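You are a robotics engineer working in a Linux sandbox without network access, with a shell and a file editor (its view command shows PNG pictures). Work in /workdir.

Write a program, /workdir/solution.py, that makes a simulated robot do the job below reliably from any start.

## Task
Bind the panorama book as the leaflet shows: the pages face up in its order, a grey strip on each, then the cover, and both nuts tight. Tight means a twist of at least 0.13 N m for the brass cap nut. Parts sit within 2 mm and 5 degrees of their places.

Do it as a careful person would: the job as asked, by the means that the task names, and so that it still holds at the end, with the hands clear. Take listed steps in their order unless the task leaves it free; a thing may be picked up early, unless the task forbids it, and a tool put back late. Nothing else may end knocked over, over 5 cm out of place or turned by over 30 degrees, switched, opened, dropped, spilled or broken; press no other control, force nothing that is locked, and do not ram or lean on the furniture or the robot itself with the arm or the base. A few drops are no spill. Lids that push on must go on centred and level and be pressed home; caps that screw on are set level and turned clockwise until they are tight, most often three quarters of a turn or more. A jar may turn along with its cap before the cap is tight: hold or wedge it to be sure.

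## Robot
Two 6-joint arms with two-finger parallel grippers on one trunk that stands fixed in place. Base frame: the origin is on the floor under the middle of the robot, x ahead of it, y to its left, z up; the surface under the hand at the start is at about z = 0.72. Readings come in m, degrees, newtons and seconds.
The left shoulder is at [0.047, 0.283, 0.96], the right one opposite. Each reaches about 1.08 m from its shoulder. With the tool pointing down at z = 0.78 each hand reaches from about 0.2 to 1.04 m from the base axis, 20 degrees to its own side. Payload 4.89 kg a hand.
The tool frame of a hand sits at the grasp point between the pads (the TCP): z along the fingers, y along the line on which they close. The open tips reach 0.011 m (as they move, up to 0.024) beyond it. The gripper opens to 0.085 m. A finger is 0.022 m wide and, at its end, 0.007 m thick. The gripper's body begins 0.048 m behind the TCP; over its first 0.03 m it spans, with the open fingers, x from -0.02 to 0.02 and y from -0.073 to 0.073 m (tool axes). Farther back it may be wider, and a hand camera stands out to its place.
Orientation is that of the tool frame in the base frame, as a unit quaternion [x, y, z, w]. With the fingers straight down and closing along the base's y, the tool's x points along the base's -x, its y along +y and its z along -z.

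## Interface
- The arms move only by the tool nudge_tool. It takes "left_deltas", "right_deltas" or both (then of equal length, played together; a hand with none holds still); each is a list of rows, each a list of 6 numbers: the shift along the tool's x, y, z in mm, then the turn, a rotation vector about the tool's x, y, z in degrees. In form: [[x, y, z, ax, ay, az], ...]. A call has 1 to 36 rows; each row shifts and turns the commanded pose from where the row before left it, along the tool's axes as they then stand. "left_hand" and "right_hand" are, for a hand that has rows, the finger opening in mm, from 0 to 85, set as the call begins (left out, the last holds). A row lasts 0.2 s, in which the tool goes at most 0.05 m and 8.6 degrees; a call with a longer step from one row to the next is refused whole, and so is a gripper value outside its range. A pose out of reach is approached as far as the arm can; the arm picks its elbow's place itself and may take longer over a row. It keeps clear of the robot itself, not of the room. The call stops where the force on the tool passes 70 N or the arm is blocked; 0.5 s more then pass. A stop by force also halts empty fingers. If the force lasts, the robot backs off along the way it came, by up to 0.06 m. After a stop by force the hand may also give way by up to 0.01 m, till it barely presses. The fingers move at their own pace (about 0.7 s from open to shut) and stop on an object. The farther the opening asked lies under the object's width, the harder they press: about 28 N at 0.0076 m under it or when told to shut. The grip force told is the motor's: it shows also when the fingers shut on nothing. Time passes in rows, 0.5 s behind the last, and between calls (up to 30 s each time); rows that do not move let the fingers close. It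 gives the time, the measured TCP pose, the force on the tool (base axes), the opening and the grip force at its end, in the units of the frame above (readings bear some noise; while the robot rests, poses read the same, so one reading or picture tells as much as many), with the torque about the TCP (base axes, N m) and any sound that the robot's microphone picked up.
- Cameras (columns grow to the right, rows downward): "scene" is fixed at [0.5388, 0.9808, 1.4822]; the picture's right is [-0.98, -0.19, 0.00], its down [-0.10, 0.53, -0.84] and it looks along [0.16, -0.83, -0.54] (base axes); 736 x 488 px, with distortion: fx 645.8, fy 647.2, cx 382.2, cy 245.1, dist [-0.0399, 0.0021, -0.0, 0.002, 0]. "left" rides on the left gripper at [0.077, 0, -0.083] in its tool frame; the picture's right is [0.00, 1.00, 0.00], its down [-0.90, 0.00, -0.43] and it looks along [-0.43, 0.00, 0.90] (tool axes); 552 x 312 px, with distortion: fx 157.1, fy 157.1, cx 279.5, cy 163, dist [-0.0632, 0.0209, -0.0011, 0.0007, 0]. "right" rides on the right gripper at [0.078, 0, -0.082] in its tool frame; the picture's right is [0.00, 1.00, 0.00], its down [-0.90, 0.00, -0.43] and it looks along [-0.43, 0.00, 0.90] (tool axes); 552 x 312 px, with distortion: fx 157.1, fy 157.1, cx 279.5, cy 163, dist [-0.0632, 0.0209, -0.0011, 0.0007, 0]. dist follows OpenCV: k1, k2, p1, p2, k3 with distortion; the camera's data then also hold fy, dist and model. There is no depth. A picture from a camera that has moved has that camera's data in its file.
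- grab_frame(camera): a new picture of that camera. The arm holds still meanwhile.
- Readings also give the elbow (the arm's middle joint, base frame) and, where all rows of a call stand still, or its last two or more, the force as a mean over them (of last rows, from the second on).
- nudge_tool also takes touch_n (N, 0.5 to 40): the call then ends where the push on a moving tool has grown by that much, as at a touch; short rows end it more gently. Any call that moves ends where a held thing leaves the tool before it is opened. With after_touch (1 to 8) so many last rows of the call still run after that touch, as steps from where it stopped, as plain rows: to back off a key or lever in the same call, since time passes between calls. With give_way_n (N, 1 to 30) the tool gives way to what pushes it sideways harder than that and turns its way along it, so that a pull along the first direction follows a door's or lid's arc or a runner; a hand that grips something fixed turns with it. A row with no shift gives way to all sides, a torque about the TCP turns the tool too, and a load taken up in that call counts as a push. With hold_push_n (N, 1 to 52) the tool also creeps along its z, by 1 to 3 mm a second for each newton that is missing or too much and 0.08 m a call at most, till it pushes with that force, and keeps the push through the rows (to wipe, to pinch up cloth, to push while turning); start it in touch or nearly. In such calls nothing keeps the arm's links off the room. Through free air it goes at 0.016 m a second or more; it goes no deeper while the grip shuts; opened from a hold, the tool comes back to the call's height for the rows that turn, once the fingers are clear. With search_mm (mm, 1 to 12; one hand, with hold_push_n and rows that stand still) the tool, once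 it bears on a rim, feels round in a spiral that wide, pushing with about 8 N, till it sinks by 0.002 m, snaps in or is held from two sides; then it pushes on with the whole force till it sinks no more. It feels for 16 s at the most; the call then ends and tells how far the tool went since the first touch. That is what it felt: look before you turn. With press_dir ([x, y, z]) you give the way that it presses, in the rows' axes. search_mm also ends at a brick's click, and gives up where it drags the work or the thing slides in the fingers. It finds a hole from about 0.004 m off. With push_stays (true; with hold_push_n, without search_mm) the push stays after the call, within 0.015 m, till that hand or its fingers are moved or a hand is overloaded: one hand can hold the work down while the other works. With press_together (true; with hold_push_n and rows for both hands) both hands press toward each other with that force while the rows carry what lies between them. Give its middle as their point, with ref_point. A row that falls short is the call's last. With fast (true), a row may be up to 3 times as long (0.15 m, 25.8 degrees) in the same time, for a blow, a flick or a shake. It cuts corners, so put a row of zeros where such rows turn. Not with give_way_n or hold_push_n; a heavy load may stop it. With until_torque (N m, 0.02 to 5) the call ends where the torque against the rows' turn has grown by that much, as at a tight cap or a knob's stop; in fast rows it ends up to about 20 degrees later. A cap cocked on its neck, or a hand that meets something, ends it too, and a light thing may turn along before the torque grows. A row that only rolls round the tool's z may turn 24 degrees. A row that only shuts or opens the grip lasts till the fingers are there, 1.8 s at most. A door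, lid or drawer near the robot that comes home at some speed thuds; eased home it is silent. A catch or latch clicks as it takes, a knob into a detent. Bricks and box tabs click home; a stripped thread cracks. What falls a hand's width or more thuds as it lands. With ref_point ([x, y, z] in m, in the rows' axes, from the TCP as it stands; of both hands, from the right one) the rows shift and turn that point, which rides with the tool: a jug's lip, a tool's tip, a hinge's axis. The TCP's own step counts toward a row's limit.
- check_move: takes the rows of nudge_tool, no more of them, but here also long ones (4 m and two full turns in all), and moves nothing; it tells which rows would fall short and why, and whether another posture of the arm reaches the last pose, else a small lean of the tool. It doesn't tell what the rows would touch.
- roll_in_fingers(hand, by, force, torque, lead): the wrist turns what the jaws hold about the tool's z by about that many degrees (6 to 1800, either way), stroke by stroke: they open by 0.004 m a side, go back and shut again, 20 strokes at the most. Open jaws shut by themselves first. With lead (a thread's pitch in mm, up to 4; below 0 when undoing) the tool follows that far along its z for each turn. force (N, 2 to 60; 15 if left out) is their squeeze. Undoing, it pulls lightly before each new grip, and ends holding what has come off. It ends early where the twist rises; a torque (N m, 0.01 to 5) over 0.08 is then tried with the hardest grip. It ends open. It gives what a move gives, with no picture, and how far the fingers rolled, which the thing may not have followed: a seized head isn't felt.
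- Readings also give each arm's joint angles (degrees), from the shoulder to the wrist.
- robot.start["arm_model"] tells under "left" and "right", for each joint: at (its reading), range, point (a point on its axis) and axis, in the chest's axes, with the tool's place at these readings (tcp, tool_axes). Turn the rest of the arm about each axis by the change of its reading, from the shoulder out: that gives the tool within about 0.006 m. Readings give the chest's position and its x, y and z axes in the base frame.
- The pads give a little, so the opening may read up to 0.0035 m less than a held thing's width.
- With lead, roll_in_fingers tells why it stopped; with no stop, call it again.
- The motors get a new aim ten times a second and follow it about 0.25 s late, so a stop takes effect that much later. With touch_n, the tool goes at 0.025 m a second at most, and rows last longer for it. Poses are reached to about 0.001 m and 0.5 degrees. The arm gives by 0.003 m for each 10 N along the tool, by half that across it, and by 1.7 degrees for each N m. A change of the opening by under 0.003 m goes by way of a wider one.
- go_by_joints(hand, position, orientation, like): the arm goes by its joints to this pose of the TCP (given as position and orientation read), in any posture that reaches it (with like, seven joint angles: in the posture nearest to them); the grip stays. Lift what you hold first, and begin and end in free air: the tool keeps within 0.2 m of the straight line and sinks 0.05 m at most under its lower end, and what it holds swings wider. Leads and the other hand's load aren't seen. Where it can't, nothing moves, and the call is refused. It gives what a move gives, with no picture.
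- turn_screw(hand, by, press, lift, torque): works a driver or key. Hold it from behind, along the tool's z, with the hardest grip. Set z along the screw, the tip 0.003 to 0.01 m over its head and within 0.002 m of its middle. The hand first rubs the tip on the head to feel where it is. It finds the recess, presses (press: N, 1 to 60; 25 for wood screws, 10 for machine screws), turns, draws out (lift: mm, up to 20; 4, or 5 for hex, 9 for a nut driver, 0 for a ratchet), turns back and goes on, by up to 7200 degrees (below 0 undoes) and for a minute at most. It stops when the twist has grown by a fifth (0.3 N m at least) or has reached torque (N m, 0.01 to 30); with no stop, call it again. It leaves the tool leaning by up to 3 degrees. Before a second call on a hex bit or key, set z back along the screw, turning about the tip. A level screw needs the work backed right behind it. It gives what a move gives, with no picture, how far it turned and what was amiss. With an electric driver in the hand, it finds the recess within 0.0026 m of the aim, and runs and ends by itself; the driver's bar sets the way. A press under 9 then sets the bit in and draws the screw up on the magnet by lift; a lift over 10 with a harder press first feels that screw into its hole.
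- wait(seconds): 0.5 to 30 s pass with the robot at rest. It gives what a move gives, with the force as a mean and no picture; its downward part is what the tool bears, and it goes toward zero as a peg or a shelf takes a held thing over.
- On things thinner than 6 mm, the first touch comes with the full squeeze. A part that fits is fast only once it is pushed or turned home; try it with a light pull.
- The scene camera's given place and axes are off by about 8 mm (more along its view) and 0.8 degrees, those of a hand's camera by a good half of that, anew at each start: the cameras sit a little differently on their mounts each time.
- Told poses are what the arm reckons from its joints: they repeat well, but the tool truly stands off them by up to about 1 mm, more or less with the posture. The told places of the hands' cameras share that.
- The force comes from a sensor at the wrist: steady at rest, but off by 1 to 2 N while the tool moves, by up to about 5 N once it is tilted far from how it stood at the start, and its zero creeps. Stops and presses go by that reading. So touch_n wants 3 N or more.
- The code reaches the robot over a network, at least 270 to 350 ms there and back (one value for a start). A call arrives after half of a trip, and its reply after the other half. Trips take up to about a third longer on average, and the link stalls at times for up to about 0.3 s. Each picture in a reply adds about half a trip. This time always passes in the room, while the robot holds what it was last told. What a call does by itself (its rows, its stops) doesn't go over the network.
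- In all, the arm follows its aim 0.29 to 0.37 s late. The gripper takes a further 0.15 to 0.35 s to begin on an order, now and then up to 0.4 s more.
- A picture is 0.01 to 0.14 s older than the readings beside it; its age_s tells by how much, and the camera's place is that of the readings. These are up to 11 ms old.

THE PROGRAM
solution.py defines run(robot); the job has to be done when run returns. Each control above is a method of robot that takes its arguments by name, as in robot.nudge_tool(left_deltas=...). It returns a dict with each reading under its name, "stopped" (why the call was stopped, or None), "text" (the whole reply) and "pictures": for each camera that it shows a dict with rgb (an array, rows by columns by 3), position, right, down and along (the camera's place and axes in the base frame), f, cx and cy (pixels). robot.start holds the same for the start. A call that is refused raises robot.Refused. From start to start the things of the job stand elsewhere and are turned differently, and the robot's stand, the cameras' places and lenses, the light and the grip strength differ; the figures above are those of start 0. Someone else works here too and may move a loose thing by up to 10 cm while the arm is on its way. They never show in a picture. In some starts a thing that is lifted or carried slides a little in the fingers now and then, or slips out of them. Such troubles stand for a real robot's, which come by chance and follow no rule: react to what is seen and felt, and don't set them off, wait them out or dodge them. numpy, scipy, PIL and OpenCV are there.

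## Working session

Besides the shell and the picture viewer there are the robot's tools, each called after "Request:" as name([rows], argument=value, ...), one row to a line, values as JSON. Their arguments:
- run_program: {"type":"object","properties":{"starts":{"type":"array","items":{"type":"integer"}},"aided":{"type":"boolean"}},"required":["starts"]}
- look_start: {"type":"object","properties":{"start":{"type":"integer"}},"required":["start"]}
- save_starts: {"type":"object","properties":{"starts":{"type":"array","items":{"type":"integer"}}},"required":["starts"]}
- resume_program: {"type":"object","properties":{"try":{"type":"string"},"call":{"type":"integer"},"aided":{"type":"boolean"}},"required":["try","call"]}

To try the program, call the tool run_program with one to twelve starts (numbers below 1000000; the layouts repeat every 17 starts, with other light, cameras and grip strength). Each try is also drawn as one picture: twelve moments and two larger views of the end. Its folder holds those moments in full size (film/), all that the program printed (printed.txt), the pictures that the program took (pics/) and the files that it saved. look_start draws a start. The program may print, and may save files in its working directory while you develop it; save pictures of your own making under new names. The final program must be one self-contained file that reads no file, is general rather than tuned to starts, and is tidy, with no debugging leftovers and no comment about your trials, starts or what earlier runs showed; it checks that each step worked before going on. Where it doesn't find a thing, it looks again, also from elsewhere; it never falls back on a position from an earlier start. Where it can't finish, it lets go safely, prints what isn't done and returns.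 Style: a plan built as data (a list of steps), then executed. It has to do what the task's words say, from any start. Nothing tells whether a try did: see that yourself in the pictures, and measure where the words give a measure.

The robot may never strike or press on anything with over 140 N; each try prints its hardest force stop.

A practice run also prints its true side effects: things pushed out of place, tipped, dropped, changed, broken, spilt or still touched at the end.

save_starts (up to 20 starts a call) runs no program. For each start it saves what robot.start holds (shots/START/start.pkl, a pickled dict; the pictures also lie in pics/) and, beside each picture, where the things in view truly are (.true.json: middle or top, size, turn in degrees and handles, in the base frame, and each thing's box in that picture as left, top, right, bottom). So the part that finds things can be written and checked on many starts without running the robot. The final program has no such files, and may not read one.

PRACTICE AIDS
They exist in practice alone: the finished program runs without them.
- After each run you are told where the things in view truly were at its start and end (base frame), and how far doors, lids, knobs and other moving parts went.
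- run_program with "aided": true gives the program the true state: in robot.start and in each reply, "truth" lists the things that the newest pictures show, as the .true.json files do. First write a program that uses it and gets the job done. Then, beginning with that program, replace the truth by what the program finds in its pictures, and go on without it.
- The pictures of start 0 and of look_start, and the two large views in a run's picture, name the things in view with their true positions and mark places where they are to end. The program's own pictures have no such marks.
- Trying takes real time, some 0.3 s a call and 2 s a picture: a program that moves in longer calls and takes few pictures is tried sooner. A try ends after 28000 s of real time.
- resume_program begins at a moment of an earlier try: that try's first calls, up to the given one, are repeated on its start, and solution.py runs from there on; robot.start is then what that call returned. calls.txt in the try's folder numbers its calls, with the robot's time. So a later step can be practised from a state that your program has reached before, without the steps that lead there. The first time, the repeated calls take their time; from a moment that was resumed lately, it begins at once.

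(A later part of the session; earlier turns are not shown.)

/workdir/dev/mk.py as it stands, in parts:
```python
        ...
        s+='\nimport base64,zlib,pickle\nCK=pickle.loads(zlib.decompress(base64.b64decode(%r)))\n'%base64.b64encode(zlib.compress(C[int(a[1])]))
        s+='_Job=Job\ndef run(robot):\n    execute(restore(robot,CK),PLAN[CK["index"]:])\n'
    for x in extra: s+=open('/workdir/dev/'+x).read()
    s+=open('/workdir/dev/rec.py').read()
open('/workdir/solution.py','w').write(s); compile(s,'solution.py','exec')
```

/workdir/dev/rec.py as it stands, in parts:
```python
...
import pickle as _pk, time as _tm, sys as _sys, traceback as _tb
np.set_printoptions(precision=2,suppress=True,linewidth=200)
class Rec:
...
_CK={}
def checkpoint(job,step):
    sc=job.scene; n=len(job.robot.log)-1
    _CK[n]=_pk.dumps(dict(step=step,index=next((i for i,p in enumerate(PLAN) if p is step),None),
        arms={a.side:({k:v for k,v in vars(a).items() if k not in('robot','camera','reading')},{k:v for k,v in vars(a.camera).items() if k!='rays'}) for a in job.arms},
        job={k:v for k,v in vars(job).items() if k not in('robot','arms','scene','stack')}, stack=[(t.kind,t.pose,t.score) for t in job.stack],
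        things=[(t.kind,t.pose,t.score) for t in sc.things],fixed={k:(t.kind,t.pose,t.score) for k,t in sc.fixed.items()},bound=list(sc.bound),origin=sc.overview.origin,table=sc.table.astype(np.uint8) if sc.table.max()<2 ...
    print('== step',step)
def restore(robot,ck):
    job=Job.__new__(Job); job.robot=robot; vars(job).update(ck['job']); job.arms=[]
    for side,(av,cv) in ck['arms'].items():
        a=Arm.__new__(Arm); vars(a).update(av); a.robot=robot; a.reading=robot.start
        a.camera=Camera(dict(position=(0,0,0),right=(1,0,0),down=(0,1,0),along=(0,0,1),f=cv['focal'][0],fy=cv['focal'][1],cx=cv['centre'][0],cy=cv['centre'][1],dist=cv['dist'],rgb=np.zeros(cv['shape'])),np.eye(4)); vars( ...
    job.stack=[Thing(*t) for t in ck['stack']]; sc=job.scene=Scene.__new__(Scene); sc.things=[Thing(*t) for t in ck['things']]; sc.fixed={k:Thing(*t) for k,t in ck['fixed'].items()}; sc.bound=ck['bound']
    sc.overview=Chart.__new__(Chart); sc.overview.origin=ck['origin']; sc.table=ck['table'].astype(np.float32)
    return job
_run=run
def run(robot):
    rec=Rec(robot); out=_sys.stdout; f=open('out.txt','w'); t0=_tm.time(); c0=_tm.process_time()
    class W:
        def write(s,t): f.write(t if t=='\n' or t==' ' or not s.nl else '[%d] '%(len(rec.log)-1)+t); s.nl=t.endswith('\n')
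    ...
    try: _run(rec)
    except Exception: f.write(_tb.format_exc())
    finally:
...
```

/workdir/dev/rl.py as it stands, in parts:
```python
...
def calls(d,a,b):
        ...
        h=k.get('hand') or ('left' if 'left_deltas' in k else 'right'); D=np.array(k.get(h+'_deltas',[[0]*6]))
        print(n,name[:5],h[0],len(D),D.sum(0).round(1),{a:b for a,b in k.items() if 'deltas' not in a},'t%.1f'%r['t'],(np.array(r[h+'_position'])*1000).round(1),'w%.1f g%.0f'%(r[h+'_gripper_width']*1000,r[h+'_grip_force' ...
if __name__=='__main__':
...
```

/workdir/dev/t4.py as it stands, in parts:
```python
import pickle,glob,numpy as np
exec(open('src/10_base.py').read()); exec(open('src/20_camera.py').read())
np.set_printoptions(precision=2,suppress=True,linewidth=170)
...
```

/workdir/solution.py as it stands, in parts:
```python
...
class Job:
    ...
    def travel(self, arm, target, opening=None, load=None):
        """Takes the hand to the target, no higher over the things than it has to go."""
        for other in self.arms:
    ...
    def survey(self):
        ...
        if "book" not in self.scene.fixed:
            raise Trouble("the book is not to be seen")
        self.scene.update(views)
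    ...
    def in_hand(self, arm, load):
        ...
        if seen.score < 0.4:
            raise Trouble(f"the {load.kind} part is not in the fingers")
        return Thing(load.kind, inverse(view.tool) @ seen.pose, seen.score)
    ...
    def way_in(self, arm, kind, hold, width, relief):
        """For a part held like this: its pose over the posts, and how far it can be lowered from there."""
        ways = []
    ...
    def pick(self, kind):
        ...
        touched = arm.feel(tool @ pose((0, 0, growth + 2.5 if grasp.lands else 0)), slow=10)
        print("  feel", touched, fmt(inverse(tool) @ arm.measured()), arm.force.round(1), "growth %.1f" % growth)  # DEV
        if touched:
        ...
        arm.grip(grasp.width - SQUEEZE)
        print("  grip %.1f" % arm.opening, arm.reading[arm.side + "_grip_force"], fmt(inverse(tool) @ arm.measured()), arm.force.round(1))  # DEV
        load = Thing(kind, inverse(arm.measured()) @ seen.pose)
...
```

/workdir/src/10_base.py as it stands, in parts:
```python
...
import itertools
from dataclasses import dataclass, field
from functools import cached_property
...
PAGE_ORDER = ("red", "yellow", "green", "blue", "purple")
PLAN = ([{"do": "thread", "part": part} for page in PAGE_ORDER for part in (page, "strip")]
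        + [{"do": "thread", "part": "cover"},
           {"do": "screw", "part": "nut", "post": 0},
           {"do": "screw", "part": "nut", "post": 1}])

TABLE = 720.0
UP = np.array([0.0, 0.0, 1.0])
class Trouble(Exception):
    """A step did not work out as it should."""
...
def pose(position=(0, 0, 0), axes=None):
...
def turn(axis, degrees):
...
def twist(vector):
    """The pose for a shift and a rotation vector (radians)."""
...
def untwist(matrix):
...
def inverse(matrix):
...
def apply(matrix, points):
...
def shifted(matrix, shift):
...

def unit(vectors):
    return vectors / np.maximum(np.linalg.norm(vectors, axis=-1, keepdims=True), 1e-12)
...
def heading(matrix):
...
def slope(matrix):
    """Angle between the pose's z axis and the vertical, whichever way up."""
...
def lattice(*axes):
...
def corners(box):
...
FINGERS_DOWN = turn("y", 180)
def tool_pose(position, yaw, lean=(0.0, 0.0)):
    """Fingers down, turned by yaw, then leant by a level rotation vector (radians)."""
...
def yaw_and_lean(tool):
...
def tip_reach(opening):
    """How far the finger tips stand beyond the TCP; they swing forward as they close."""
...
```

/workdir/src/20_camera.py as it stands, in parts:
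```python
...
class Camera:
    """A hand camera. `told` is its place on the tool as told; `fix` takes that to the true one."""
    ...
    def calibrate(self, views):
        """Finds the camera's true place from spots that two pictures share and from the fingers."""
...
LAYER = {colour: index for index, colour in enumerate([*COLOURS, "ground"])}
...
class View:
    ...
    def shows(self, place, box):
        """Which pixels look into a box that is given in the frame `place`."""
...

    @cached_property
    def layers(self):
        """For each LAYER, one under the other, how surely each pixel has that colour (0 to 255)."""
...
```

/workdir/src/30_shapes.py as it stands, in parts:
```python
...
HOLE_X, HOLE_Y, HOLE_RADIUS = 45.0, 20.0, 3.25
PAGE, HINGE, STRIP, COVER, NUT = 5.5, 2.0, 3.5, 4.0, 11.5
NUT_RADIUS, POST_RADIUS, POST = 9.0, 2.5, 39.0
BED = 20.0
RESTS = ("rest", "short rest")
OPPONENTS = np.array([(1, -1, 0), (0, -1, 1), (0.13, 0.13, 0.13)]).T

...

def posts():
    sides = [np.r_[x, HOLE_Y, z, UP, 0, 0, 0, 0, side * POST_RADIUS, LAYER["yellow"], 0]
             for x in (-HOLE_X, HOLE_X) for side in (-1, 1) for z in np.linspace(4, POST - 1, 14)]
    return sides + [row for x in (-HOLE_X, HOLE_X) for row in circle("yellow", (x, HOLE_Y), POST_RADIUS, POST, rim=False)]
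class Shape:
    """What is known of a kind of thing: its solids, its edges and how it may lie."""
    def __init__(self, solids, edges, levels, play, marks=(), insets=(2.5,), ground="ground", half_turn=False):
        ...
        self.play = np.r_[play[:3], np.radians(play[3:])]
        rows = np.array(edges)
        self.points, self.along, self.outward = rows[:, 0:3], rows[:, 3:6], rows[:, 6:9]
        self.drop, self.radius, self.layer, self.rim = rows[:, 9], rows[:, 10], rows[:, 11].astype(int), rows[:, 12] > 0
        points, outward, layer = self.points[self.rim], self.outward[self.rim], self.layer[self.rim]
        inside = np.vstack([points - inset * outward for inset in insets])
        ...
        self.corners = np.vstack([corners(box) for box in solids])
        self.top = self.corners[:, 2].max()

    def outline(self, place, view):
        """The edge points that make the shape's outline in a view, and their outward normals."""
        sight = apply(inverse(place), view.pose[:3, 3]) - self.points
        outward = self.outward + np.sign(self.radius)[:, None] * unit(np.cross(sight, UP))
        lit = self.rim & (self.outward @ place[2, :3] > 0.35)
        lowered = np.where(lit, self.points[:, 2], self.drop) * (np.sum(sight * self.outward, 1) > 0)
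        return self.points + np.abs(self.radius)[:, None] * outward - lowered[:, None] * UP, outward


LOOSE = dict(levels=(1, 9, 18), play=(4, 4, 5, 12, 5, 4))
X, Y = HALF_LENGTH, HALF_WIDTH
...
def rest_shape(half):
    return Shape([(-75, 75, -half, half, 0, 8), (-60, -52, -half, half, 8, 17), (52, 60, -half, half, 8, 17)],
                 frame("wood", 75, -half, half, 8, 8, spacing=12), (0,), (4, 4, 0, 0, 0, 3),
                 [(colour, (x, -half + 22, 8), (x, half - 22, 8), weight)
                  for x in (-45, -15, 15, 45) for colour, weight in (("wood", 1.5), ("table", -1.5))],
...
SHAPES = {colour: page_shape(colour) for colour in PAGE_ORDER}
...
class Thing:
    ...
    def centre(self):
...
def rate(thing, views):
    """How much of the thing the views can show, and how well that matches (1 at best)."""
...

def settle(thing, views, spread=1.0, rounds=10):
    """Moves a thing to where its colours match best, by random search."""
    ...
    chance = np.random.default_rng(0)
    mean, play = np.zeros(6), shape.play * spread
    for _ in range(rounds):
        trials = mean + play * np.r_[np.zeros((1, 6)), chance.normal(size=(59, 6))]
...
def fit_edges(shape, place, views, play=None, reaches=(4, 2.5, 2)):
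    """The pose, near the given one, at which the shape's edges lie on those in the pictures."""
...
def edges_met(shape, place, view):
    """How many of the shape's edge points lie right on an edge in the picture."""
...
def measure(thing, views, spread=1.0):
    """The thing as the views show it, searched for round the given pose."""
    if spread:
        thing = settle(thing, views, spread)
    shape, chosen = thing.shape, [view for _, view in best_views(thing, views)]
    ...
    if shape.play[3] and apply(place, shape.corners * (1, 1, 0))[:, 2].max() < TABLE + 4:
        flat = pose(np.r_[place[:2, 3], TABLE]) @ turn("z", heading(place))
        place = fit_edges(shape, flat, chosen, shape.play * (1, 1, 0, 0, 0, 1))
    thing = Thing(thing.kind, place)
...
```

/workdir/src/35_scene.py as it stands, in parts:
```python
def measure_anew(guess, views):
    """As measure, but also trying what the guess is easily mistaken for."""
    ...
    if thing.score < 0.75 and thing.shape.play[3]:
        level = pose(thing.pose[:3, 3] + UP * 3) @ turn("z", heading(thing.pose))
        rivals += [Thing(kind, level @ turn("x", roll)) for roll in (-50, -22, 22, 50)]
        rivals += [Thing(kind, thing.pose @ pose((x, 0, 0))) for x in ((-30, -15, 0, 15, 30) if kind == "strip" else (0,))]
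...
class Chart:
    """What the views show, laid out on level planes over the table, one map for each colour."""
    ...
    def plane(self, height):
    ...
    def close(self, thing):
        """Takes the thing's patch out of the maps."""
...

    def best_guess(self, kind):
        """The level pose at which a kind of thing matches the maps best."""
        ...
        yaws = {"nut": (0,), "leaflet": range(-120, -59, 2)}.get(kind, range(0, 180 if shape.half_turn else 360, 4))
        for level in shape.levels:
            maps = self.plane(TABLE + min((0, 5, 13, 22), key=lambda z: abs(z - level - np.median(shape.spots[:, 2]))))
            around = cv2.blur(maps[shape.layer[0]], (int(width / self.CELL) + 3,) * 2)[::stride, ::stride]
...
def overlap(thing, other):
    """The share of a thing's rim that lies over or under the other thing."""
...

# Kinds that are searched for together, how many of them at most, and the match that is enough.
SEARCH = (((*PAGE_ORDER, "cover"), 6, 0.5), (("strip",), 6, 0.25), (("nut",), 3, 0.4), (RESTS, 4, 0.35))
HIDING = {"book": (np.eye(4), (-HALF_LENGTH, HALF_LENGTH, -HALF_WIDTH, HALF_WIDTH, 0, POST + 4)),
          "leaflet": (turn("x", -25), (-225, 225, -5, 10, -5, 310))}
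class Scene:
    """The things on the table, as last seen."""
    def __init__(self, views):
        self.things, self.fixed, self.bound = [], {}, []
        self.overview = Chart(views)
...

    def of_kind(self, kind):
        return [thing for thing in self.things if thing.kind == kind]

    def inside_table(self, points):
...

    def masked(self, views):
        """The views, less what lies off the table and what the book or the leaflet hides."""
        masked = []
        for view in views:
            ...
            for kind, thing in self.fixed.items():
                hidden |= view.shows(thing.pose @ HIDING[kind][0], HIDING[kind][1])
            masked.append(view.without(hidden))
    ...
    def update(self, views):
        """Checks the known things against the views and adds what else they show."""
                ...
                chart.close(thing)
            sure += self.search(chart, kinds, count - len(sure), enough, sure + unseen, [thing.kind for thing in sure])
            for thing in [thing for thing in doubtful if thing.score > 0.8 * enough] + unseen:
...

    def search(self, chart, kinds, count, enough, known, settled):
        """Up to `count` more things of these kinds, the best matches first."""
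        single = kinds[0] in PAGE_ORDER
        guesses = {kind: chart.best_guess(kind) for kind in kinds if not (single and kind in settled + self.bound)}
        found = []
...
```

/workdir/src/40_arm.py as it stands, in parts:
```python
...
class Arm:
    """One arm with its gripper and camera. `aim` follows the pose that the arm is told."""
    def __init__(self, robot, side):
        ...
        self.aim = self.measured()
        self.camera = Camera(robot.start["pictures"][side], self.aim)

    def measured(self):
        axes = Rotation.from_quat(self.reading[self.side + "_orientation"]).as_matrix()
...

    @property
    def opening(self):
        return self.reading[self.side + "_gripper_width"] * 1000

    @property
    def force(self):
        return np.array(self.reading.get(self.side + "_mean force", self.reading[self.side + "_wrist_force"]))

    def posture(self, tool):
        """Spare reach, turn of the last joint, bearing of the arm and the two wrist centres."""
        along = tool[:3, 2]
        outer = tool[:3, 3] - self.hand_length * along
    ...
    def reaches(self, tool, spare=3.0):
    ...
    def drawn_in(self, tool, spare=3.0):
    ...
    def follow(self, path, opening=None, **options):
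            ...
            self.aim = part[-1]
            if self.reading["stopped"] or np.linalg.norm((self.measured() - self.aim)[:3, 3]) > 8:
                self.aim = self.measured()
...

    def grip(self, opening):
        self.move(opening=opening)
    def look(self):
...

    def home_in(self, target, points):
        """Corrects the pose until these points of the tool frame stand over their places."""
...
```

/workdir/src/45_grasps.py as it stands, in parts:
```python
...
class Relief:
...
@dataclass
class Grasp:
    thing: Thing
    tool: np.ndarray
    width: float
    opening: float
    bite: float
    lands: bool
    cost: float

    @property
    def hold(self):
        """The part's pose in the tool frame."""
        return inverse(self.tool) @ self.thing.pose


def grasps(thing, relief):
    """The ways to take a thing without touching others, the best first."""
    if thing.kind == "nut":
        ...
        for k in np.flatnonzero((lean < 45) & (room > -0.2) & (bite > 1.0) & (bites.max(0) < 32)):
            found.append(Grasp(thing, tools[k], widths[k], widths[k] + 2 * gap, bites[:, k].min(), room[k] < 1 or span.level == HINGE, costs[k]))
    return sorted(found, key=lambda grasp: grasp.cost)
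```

View /workdir/start0/pics/000_scene.png

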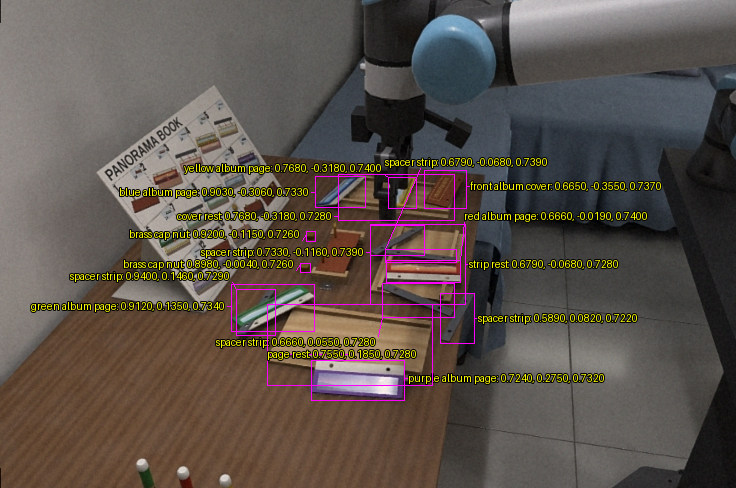

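View /workdir/v/map0.png

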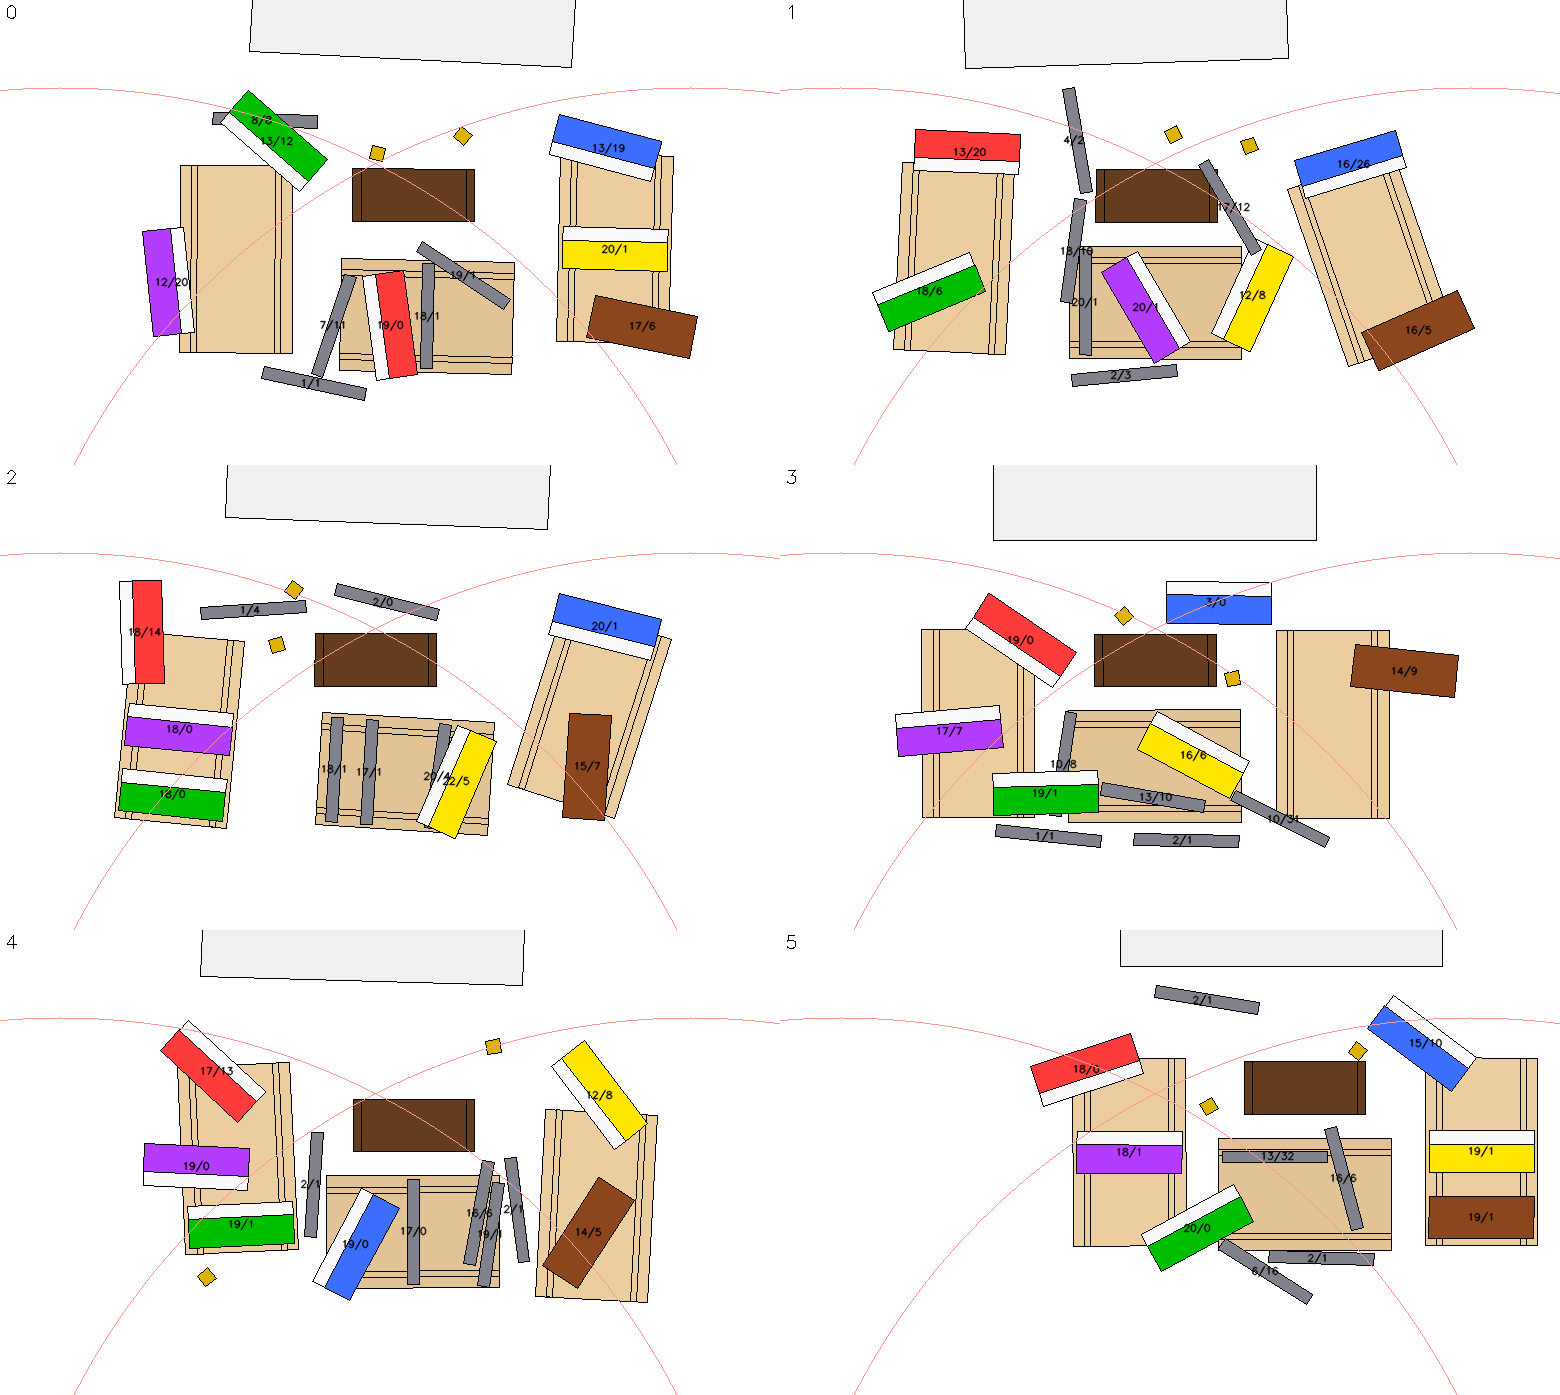

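View /workdir/v/map1.png

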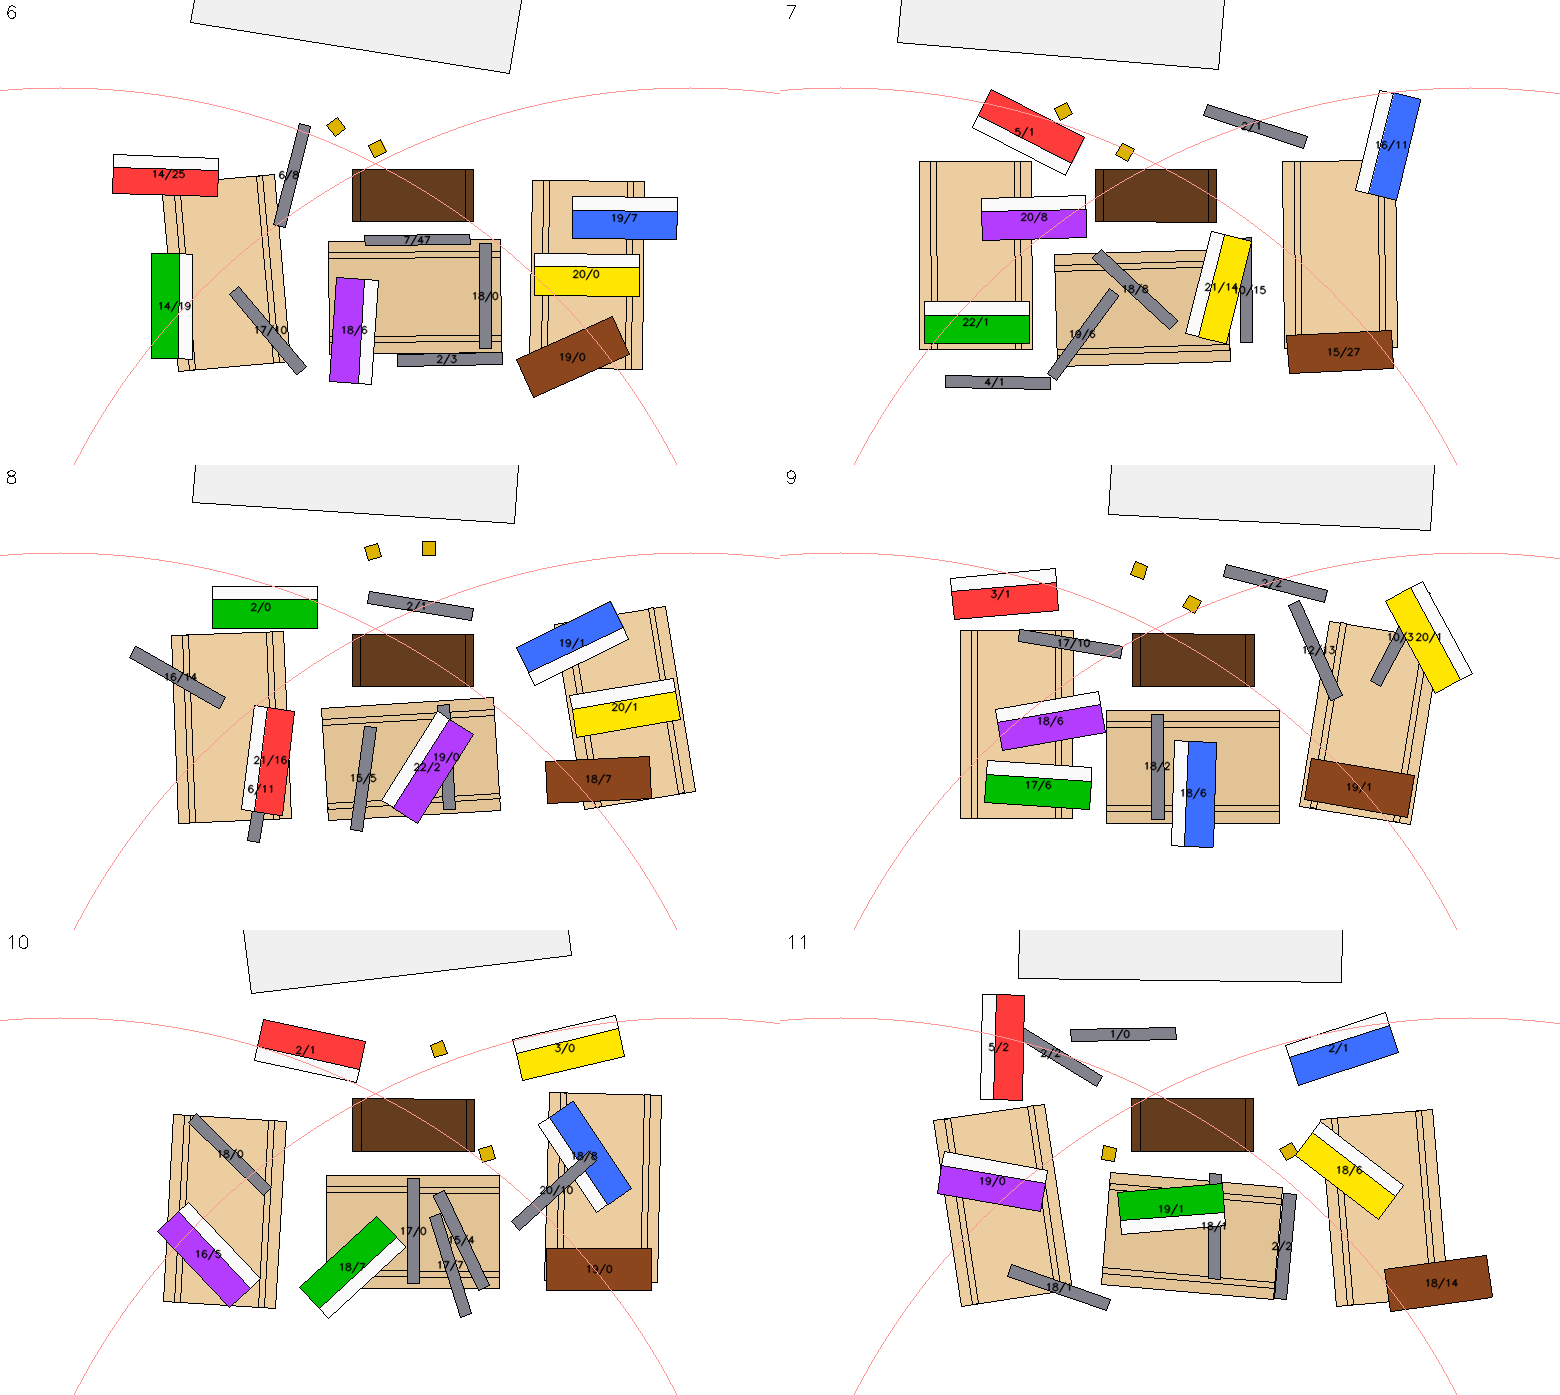

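View /workdir/v/map2.png

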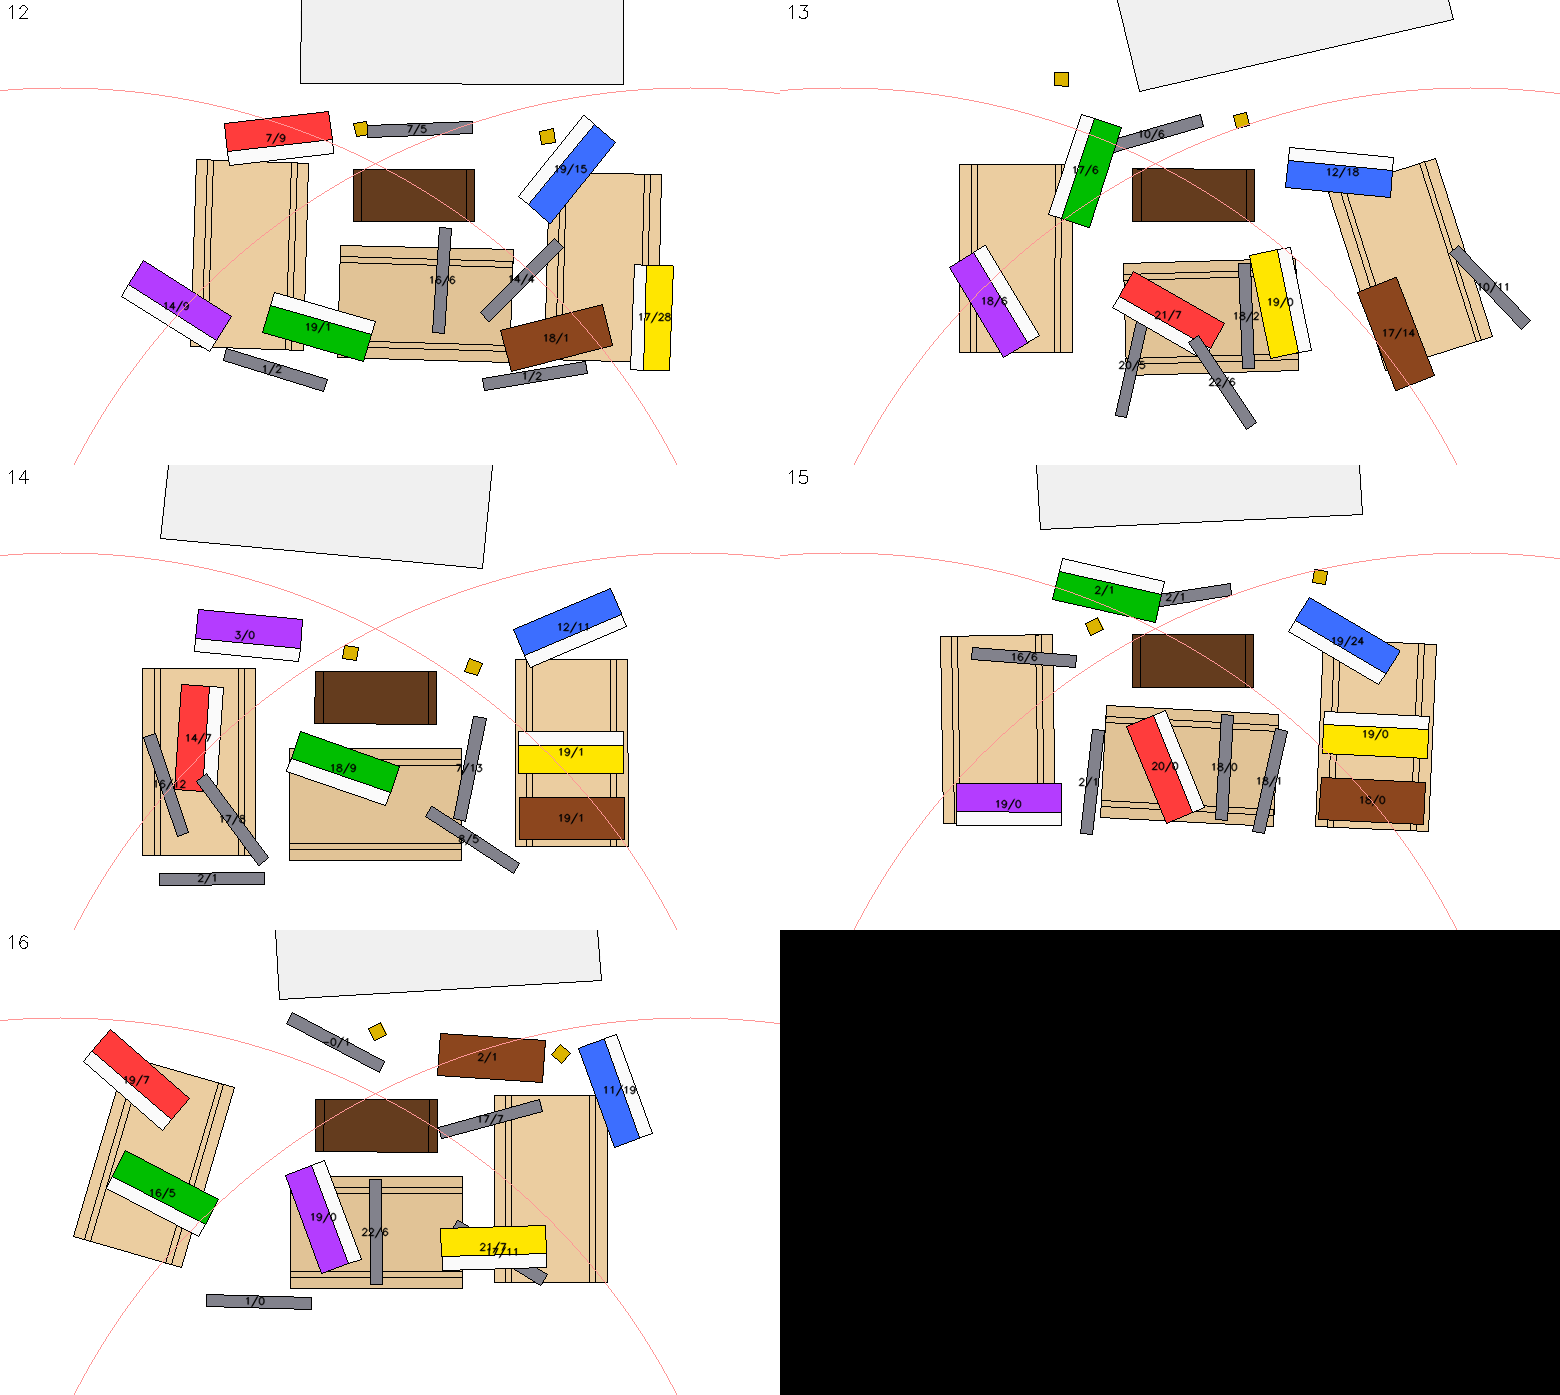

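```bash
cd /workdir; cat dev/t8.py; cat dev/t12.py; cat runs/012_start2/out.txt | cut -c1-400; ls runs/012_start2
```

```text
from ds import *
rng=np.random.default_rng(1); ALL={}
for s in range(17):
    V,cams,T,_=load(s); sv=[v for h in V for v in V[h] if v.tag=='survey']; out=[]; t0=time.time(); msg=''
    for k,c,t in truth_of(T):
        sh=SHAPES[k]; P=pose(c-(0,0,t['size'][2]*500))@turn('z',t['yaw'])
        if k=='book': P[2,3]=740
        if k=='leaflet': P=P@pose((0,-96,0))
        cv=[v for h in V for v in V[h] if v.tag==t['name']+str(t['centre'])]
        a=measure(Thing(k,P),sv); b=max((measure(Thing(k,p),cv+sv) for p in ([a.pose,P]+([P@turn('x',40),P@turn('x',-40)] if t['tilt']>25 else []))),key=lambda x:x.score)
        out.append(b); tl=min(t['tilt'],180-t['tilt'])
        e=(b.centre-c) if k not in('book','leaflet') else (b.pose-P)[:3,3]
        if np.linalg.norm(e)>2.5 or abs(slope(b.pose)-tl)>3 or np.linalg.norm(a.centre-b.centre)>3 or b.score<0.5: print(s,k,c,'err',e,'tilt %d %.0f %.0f'%(tl,slope(a.pose),slope(b.pose)),'survey',a.centre-b.centre,'%.2f %.2f'%(a.score,b.score))
    ALL[s]=[(t.kind,t.pose,t.score) for t in out]
print(time.time()-t0); pickle.dump(ALL,open('cache/ref.pkl','wb'))
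from ds import *
def compare(s,things,T,tol=4):
    tr=truth_of(T); used=set(); msg=[]
    for k,c,t in tr:
        if k=='leaflet': c=apply(pose(c)@turn('z',t['yaw']),(0,-96,-133))
        cand=[x for x in things if x.kind.split()[-1]==k.split()[-1] and id(x) not in used]
        ctr=lambda x:x.centre if k not in HIDING else x.pose[:3,3]+(0,0,17*(k=='book'))
        x=min(cand,key=lambda x:np.linalg.norm(ctr(x)-c),default=None)
        if x is None or np.linalg.norm(ctr(x)-c)>50: msg.append('MISS %s %s'%(k,c[:2])); continue
        used.add(id(x)); e=ctr(x)-c; dy=wrap(heading(x.pose)-t['yaw']); tl=min(t['tilt'],180-t['tilt'])
        if x.shape.half_turn: dy=wrap(2*dy)/2
        if k=='nut': dy=0
        if k=='leaflet': e=e*(0.4,0.2,0)
        if np.linalg.norm(e)>tol or abs(dy)>4 or abs(slope(x.pose)-tl)>9 or x.kind!=k: msg.append('%s%s e%s dy%.0f t%d/%.0f s%.2f'%(x.kind,c[:2],e.round(),dy,tl,slope(x.pose),x.score))
    msg+=['EXTRA %s %s %.2f'%(x.kind,x.centre.round(),x.score) for x in things if id(x) not in used]
    return msg
if __name__=='__main__':
  OUT={}
  for s in map(int,sys.argv[1:]) if sys.argv[1:] else range(17):
    V,cams,T,_=load(s); sv=[v for h in V for v in V[h] if v.tag=='survey']; t0=time.time()
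    sc=Scene(sv); t1=time.time(); sc.update(sv)
    print(s,'%.1f %.1f'%(t1-t0,time.time()-t1),'; '.join(compare(s,sc.things+list(sc.fixed.values()),T)))
    pickle.dump(([(t.kind,t.pose,t.score) for t in sc.things+list(sc.fixed.values())],None),open('cache/scene%d.pkl'%s,'wb'))
[5] pick nut left (861.3 131.6 720.0 | 0.00 0.00 0.00) 0.99 cost 0.0 bite 8.5 w 18 False (-0.0 0.0 27.2 | 0.00 -0.00 0.00)
[7]   last look (-0.1 0.0 0.0 | 0.00 0.00 0.00) [1.   0.98]
[9]   feel False (-0.4 0.3 -0.5 | -0.00 -0.11 -0.11) [-0.4  0.2 -0.3] growth 0.6
[11]   grip 17.6 18.5 (-0.4 0.3 -0.5 | -0.00 -0.11 -0.11) [-0.5  0.1 -0.1]
[12]   lifted 17.6 18.8
[13]   in hand 0.95 (-0.6 0.4 0.0 | 0.00 0.00 0.00) y 0.17 yaw -0.11
[13] (859.7 44.6 782.9 | -0.00 -0.00 -90.10) (1.0 0.2 27.7 | 0.18 -179.89 0.00)
[15]   in hand 1.00 (-0.6 0.5 0.0 | 0.00 0.00 0.00) y 0.67 yaw -0.11
[17] hover (0.3 0.1 -0.0 | 0.16 0.08 0.15)
[17] == step {'load': array([[-1.  , -0.  , -0.  ,  1.58],
       [-0.  ,  1.  , -0.  ,  0.67],
       [ 0.  ,  0.  , -1.  , 27.7 ],
       [ 0.  ,  0.  ,  0.  ,  1.  ]]), 'tool': array([[ -0.5 ,   0.87,   0.  , 859.95],
       [  0.87,   0.5 ,  -0.  ,  42.88],
       [ -0.  ,   0.  ,  -1.  , 810.6 ],
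       [  0.  ,   0.  ,   0.  ,   1.  ]])}
[18] True (0.6 1.1 5.0 | -0.06 -0.10 0.10) [-1.5  2.7 -0.4]
[20] 0 (0.4 1.3 5.3 | -0.14 0.22 29.92) [-2.8, 3.3, 5.7] [0.07, 0.09, 0.02] None 
[21] 1 (0.6 1.2 5.4 | -0.31 0.18 59.74) [-2.3, 3.6, 5.8] [0.03, 0.12, 0.01] None 
[22] 2 (0.4 1.5 5.5 | -0.16 0.24 89.84) [-2.5, 3.7, 3.7] [0.04, 0.01, 0.02] None 
[23] 3 (0.8 1.3 5.6 | -0.29 0.33 119.77) [-2.5, 3.8, 4.1] [-0.04, 0.04, 0.01] None 
[24] 4 (0.7 1.3 5.7 | -0.16 0.59 131.71) [-2.0, 6.3, 4.2] [0.03, 0.0, 0.01] None 
[25] 5 (0.7 1.3 5.7 | -0.16 0.59 131.71) [-1.9, 6.3, 4.6] [0.03, 0.02, 0.02] None 
[27] 0 (1.5 1.6 6.6 | 0.36 -1.03 -48.18) [-0.2, 0.7, 0.0] [-0.1, -0.03, 0.0] None 747.4 ingers rolled: 360.0
strokes: 4
[29] 1 (2.0 1.7 6.2 | 0.92 -1.48 -48.05) [-0.2, -0.2, -0.1] [0.02, -0.05, -0.01] None 778.0 ingers rolled: 360.0
strokes: 4
[31] 2 (2.1 1.0 4.1 | 0.87 -1.32 -47.82) [-0.4, 0.4, 0.3] [-0.06, -0.06, 0.0] None 831.0 ingers rolled: 360.0
strokes: 7
calls.txt
ck.pkl
film
film.png
out.txt
pics
printed.txt
rec.pkl
solution.py
```

```bash
cd /workdir; cp -r src /workdir/dev/src_v1; python3 - <<'E'
import re
def sub(f,a,b,n=1):
    s=open(f).read(); assert s.count(a)>=1,(f,a); open(f,'w').write(s.replace(a,b) if n==0 else s.replace(a,b,n))
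f='src/10_base.py'
sub(f,'''PLAN = ([{"do": "thread", "part": part} for page in PAGE_ORDER for part in (page, "strip")]
        + [{"do": "thread", "part": "cover"},
           {"do": "screw", "part": "nut", "post": 0},
           {"do": "screw", "part": "nut", "post": 1}])
''','''PLAN = [{"do": "survey"},
        *({"do": "thread", "part": part} for page in PAGE_ORDER for part in (page, "strip")),
        {"do": "thread", "part": "cover"},
        {"do": "screw", "post": 0},
        {"do": "screw", "post": 1},
        {"do": "withdraw"}]
''')
sub(f,'from dataclasses import dataclass, field','from dataclasses import dataclass, replace')
sub(f,'''def unit(vectors):''','''def levelled(matrix, height):
    return pose(np.r_[matrix[:2, 3], height]) @ turn("z", heading(matrix))


def distance(first, second):
    return np.linalg.norm((first - second)[:3, 3])


def unit(vectors):''')
f='src/30_shapes.py'
sub(f,'''RESTS = ("rest", "short rest")
''','''BOARD, RAIL = 8.0, 17.0
RESTS = ("rest", "short rest")
RISE = {"strip": STRIP, "cover": COVER, "nut": 0.0, **dict.fromkeys(PAGE_ORDER, HINGE)}
''')
sub(f,'''def posts():
    sides = [np.r_[x, HOLE_Y, z, UP, 0, 0, 0, 0, side * POST_RADIUS, LAYER["yellow"], 0]
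             for x in (-HOLE_X, HOLE_X) for side in (-1, 1) for z in np.linspace(4, POST - 1, 14)]''','''def posts(level=0.0):
    sides = [np.r_[x, HOLE_Y, z, UP, 0, 0, 0, 0, side * POST_RADIUS, LAYER["yellow"], 0]
             for x in (-HOLE_X, HOLE_X) for side in (-1, 1) for z in np.linspace(level + 4, POST - 1, 14)]''')
sub(f,'''        self.top = self.corners[:, 2].max()
''','''        self.top = self.corners[:, 2].max()

    @cached_property
    def face(self):
        """Points all over the top."""
        return np.vstack([lattice(*(np.linspace(a + 1, b - 1, int(b - a) // 4 + 1) for a, b in (box[0:2], box[2:4])), [box[5]])
                          for box in self.solids])

    @property
    def sole(self):
        return self.face * (1, 1, 0)
''')
sub(f,'''Shape([(-75, 75, -half, half, 0, 8), (-60, -52, -half, half, 8, 17), (52, 60, -half, half, 8, 17)],
                 frame("wood", 75, -half, half, 8, 8, spacing=12), (0,), (4, 4, 0, 0, 0, 3),
                 [(colour, (x, -half + 22, 8), (x, half - 22, 8), weight)''','''Shape([(-75, 75, -half, half, 0, BOARD)] + [(x - 4, x + 4, -half, half, BOARD, RAIL) for x in (-56, 56)],
                 frame("wood", 75, -half, half, BOARD, BOARD, spacing=12), (0,), (4, 4, 0, 0, 0, 3),
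                 [(colour, (x, -half + 22, BOARD), (x, half - 22, BOARD), weight)''')
sub(f,'''def settle(thing, views, spread=1.0, rounds=10):''','''def settle(thing, views, play, rounds=10):''')
sub(f,'''    mean, play = np.zeros(6), shape.play * spread
''','''    mean = np.zeros(6)
''')
sub(f,'''        thing = settle(thing, views, spread)''','''        thing = settle(thing, views, thing.shape.play * spread)''')
sub(f,'''        flat = pose(np.r_[place[:2, 3], TABLE]) @ turn("z", heading(place))
        place = fit_edges(shape, flat, chosen, shape.play * (1, 1, 0, 0, 0, 1))''','''        place = fit_edges(shape, levelled(place, TABLE), chosen, shape.play * SLIDING)''')
sub(f,'''OPPONENTS =''','''SLIDING = np.array([1, 1, 0, 0, 0, 1])
OPPONENTS =''')
f='src/35_scene.py'
sub(f,'''        level = pose(thing.pose[:3, 3] + UP * 3) @ turn("z", heading(thing.pose))
''','''        level = levelled(thing.pose, thing.pose[2, 3] + 3)
''')
sub(f,'''    def best_guess(self, kind):''','''    def best_guess(self, kind, levels=None):''')
sub(f,'''        for level in shape.levels:
            maps = self.plane(TABLE + min((0, 5, 13, 22), key''','''        for level in levels or shape.levels:
            maps = self.plane(TABLE + min((0, 5, 13, 22, 33, 44, 55, 66), key''')
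sub(f,'''# Kinds that are searched''','''def lies_on(upper, lower):
    points = apply(inverse(upper.pose) @ lower.pose, lower.shape.face)
    under = np.all(np.abs(points[:, :2]) < upper.shape.corners[:, :2].max(0) - 0.5, 1)
    return under.sum() > 1 and points[under, 2].mean() < 2.8


def apart(thing, other):
    return np.linalg.norm(thing.centre - other.centre)


# Kinds that are searched''')
sub(f,'''        self.things, self.fixed, self.bound = [], {}, []''','''        self.things, self.fixed, self.stack = [], {}, []''')
sub(f,'''    def of_kind(self, kind):
        return [thing for thing in self.things if thing.kind == kind]
''','''    @property
    def level(self):
        """How high the bound parts stand on the back cover."""
        return sum(RISE[thing.kind] for thing in self.stack)

    def of_kind(self, *kinds):
        return [thing for thing in self.things if thing.kind in kinds]

    def lying_on(self, thing):
        return [other for other in self.of_kind(*RISE) if other is not thing and lies_on(other, thing)]
''')
sub(f,'''    def masked(self, views):
        """The views, less what lies off the table and what the book or the leaflet hides."""
        masked = []''','''    def masked(self, views, subject=None):
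        """The views, less what lies off the table, the leaflet and, unless the subject lies on it, the book."""
        masked = []''')
sub(f,'''                hidden |= view.shows(thing.pose @ HIDING[kind][0], HIDING[kind][1])''','''                if not (kind == "book" and subject and overlap(subject, thing)):
                    hidden |= view.shows(thing.pose @ HIDING[kind][0], HIDING[kind][1])''')
sub(f,'''kind in settled + self.bound)}''','''kind in settled)}''')
sub(f,'''[thing.kind for thing in sure])''','''[thing.kind for thing in sure + self.stack])''')
sub(f,'''    def search(self, chart,''','''    def review(self, thing, views):
        """Takes in close views of a thing and of what lies round it."""
        if overlap(thing, self.fixed["book"]):
            self.things.remove(thing)
            self.search_book(thing, self.masked(views, thing))
        self.update(views)
        found = min(self.of_kind(thing.kind), key=lambda other: apart(other, thing), default=None)
        if found and apart(found, thing) < 50:
            seen = measure_anew(found, self.masked(views, found))
            found.pose, found.score, found.closeups = seen.pose, seen.score, views
            if found.score < 0.2:
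                self.things.remove(found)

    def search_book(self, guess, views):
        """Looks for a part that should lie on the book or half on it."""
        known = [thing for thing in self.things + self.stack[-1:] if thing.kind == guess.kind]
        seen = measure_anew(guess, views)
        if seen.score < 0.6:
            chart = Chart(views)
            for thing in known:
                chart.close(thing)
            guess = chart.best_guess(guess.kind, (BED + self.level, BED + (self.level + POST) / 2, BED + POST))
            if guess.score > 0.15:
                seen = max(seen, measure_anew(guess, views), key=lambda thing: thing.score)
        if seen.score > 0.35 and all(apart(seen, thing) > 6 for thing in known):
            self.things.append(seen)

    def search(self, chart,''')
f='src/40_arm.py'
sub(f,'''        self.camera = Camera(robot.start["pictures"][side], self.aim)
''','''        self.camera = Camera(robot.start["pictures"][side], self.aim)
        self.load = None
''')
sub(f,'''    @property
    def force(self):
        return np.array(self.reading.get(self.side + "_mean force", self.reading[self.side + "_wrist_force"]))
''','''    @property
    def force(self):  # DEV
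        return np.array(self.reading[self.side + "_wrist_force"])  # DEV

    @property
    def holds(self):
        return bool(self.load) and abs(self.opening - self.load.width) < 3 and self.reading[self.side + "_grip_force"] > 5
''')
s=open(f).read(); s=s[:s.index('    def home_in')].rstrip()+'\n'
s=s.replace('''    def grip(self, opening):''','''    def lift(self, height, step=10.0):
        self.move(self.drawn_in(shifted(self.aim, UP * height)), step=step)

    def grip(self, opening):''').replace("np.linalg.norm((self.measured() - self.aim)[:3, 3]) > 8","distance(self.measured(), self.aim) > 8")
open(f,'w').write(s)
f='src/45_grasps.py'
s=open(f).read()
s+='''

def pinches(thing, relief):
    """The ways to take a strip that leans on something by its upper edge."""
    side = np.sign(thing.pose[2, 1])
    found = []
    for offset, flip, gap in itertools.product(range(-50, 51, 10), (0, 180), (5.0, 3.0)):
        if thing.kind == "strip" and abs(thing.pose[2, 1]) > 0.4:
            edge = apply(thing.pose, (offset, 8 * side, STRIP / 2))
            tool = tool_pose(edge + UP * (tip_reach(STRIP) - 8), heading(thing.pose) + flip)
            raised = max(0.0, -relief.room(tool, gripper_points(STRIP + 2 * gap, STRIP), 2))
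            if raised < 7:
                upright = levelled(pose(edge) @ turn("z", heading(thing.pose)), edge[2]) @ turn("x", 90 * side)
                part = Thing(thing.kind, upright @ pose((-offset, -8 * side, -STRIP / 2)))
                cost = 3 + (offset / 32) ** 2 + raised / 3 + (5 - gap) / 2
                found.append(Grasp(thing, shifted(tool, UP * raised), STRIP, STRIP + 2 * gap, raised > 0, cost,
                                   inverse(shifted(tool, UP * raised)) @ part.pose))
    return found


def finger_zone(kind):
    """Points on the ground beside a part that must be free if it is to be taken by its middle."""
    half = SHAPES[kind].corners[:, 1].max()
    return lattice(range(-15, 16, 5), np.r_[half:half + 16:4, -half:-half - 16:-4], [0])
'''
s=s.replace('''    bite: float
    lands: bool
    cost: float

    @property
    def hold(self):
        """The part's pose in the tool frame."""
        return inverse(self.tool) @ self.thing.pose
''','''    lands: bool
    cost: float
    hold: np.ndarray
''').replace('''class Grasp:
''','''class Grasp:
    """A way to take a thing. `lands` tells if the tips go down on something, `hold` is the thing's pose in the tool frame."""
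''').replace('''            found.append(Grasp(thing, tools[k], widths[k], widths[k] + 2 * gap, bites[:, k].min(), room[k] < 1 or span.level == HINGE, costs[k]))
    return sorted(found, key=lambda grasp: grasp.cost)''','''            found.append(Grasp(thing, tools[k], widths[k], widths[k] + 2 * gap, room[k] < 1 or span.level == HINGE, costs[k],
                               inverse(tools[k]) @ thing.pose))
    return found''').replace('"""The ways to take a thing without touching others, the best first."""','"""The ways to take a thing by two opposite edges without touching others."""')
s=s.replace("levelled(pose(edge) @ turn(\"z\", heading(thing.pose)), edge[2]) @","pose(edge) @ turn(\"z\", heading(thing.pose)) @")
open(f,'w').write(s)
E
cat > src/50_job.py <<'E'


# ----------------------------------------------------------------------- moving about, looking

PARK = {"left": tool_pose((500, 600, 1020), 0), "right": tool_pose((500, -600, 1020), 0)}
# Where each camera looks down from to survey the table: x, y, yaw and outward lean.
SURVEY = {"right": ((600, -430, 0, 0), (740, -430, 0, 0), (840, -430, 0, 15), (830, -170, 0, 18),
                    (730, -170, 0, 0), (600, -170, 0, 0), (720, -290, 90, 0), (760, -160, -90, 0)),
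          "left": ((600, 280, 0, 0), (740, 280, 0, 0), (840, 280, 0, 15), (810, 50, 0, 22),
                   (720, 50, 0, 0), (600, 50, 0, 0), (720, 40, 90, 0), (760, 220, -90, 0))}
# Each new survey is made from elsewhere: its shift in x and y, and its height.
SURVEY_SHIFTS = ((0, 0, 975), (-20, 60, 960), (10, -50, 990))
WIDE = 85.0


def fmt(matrix):  # DEV
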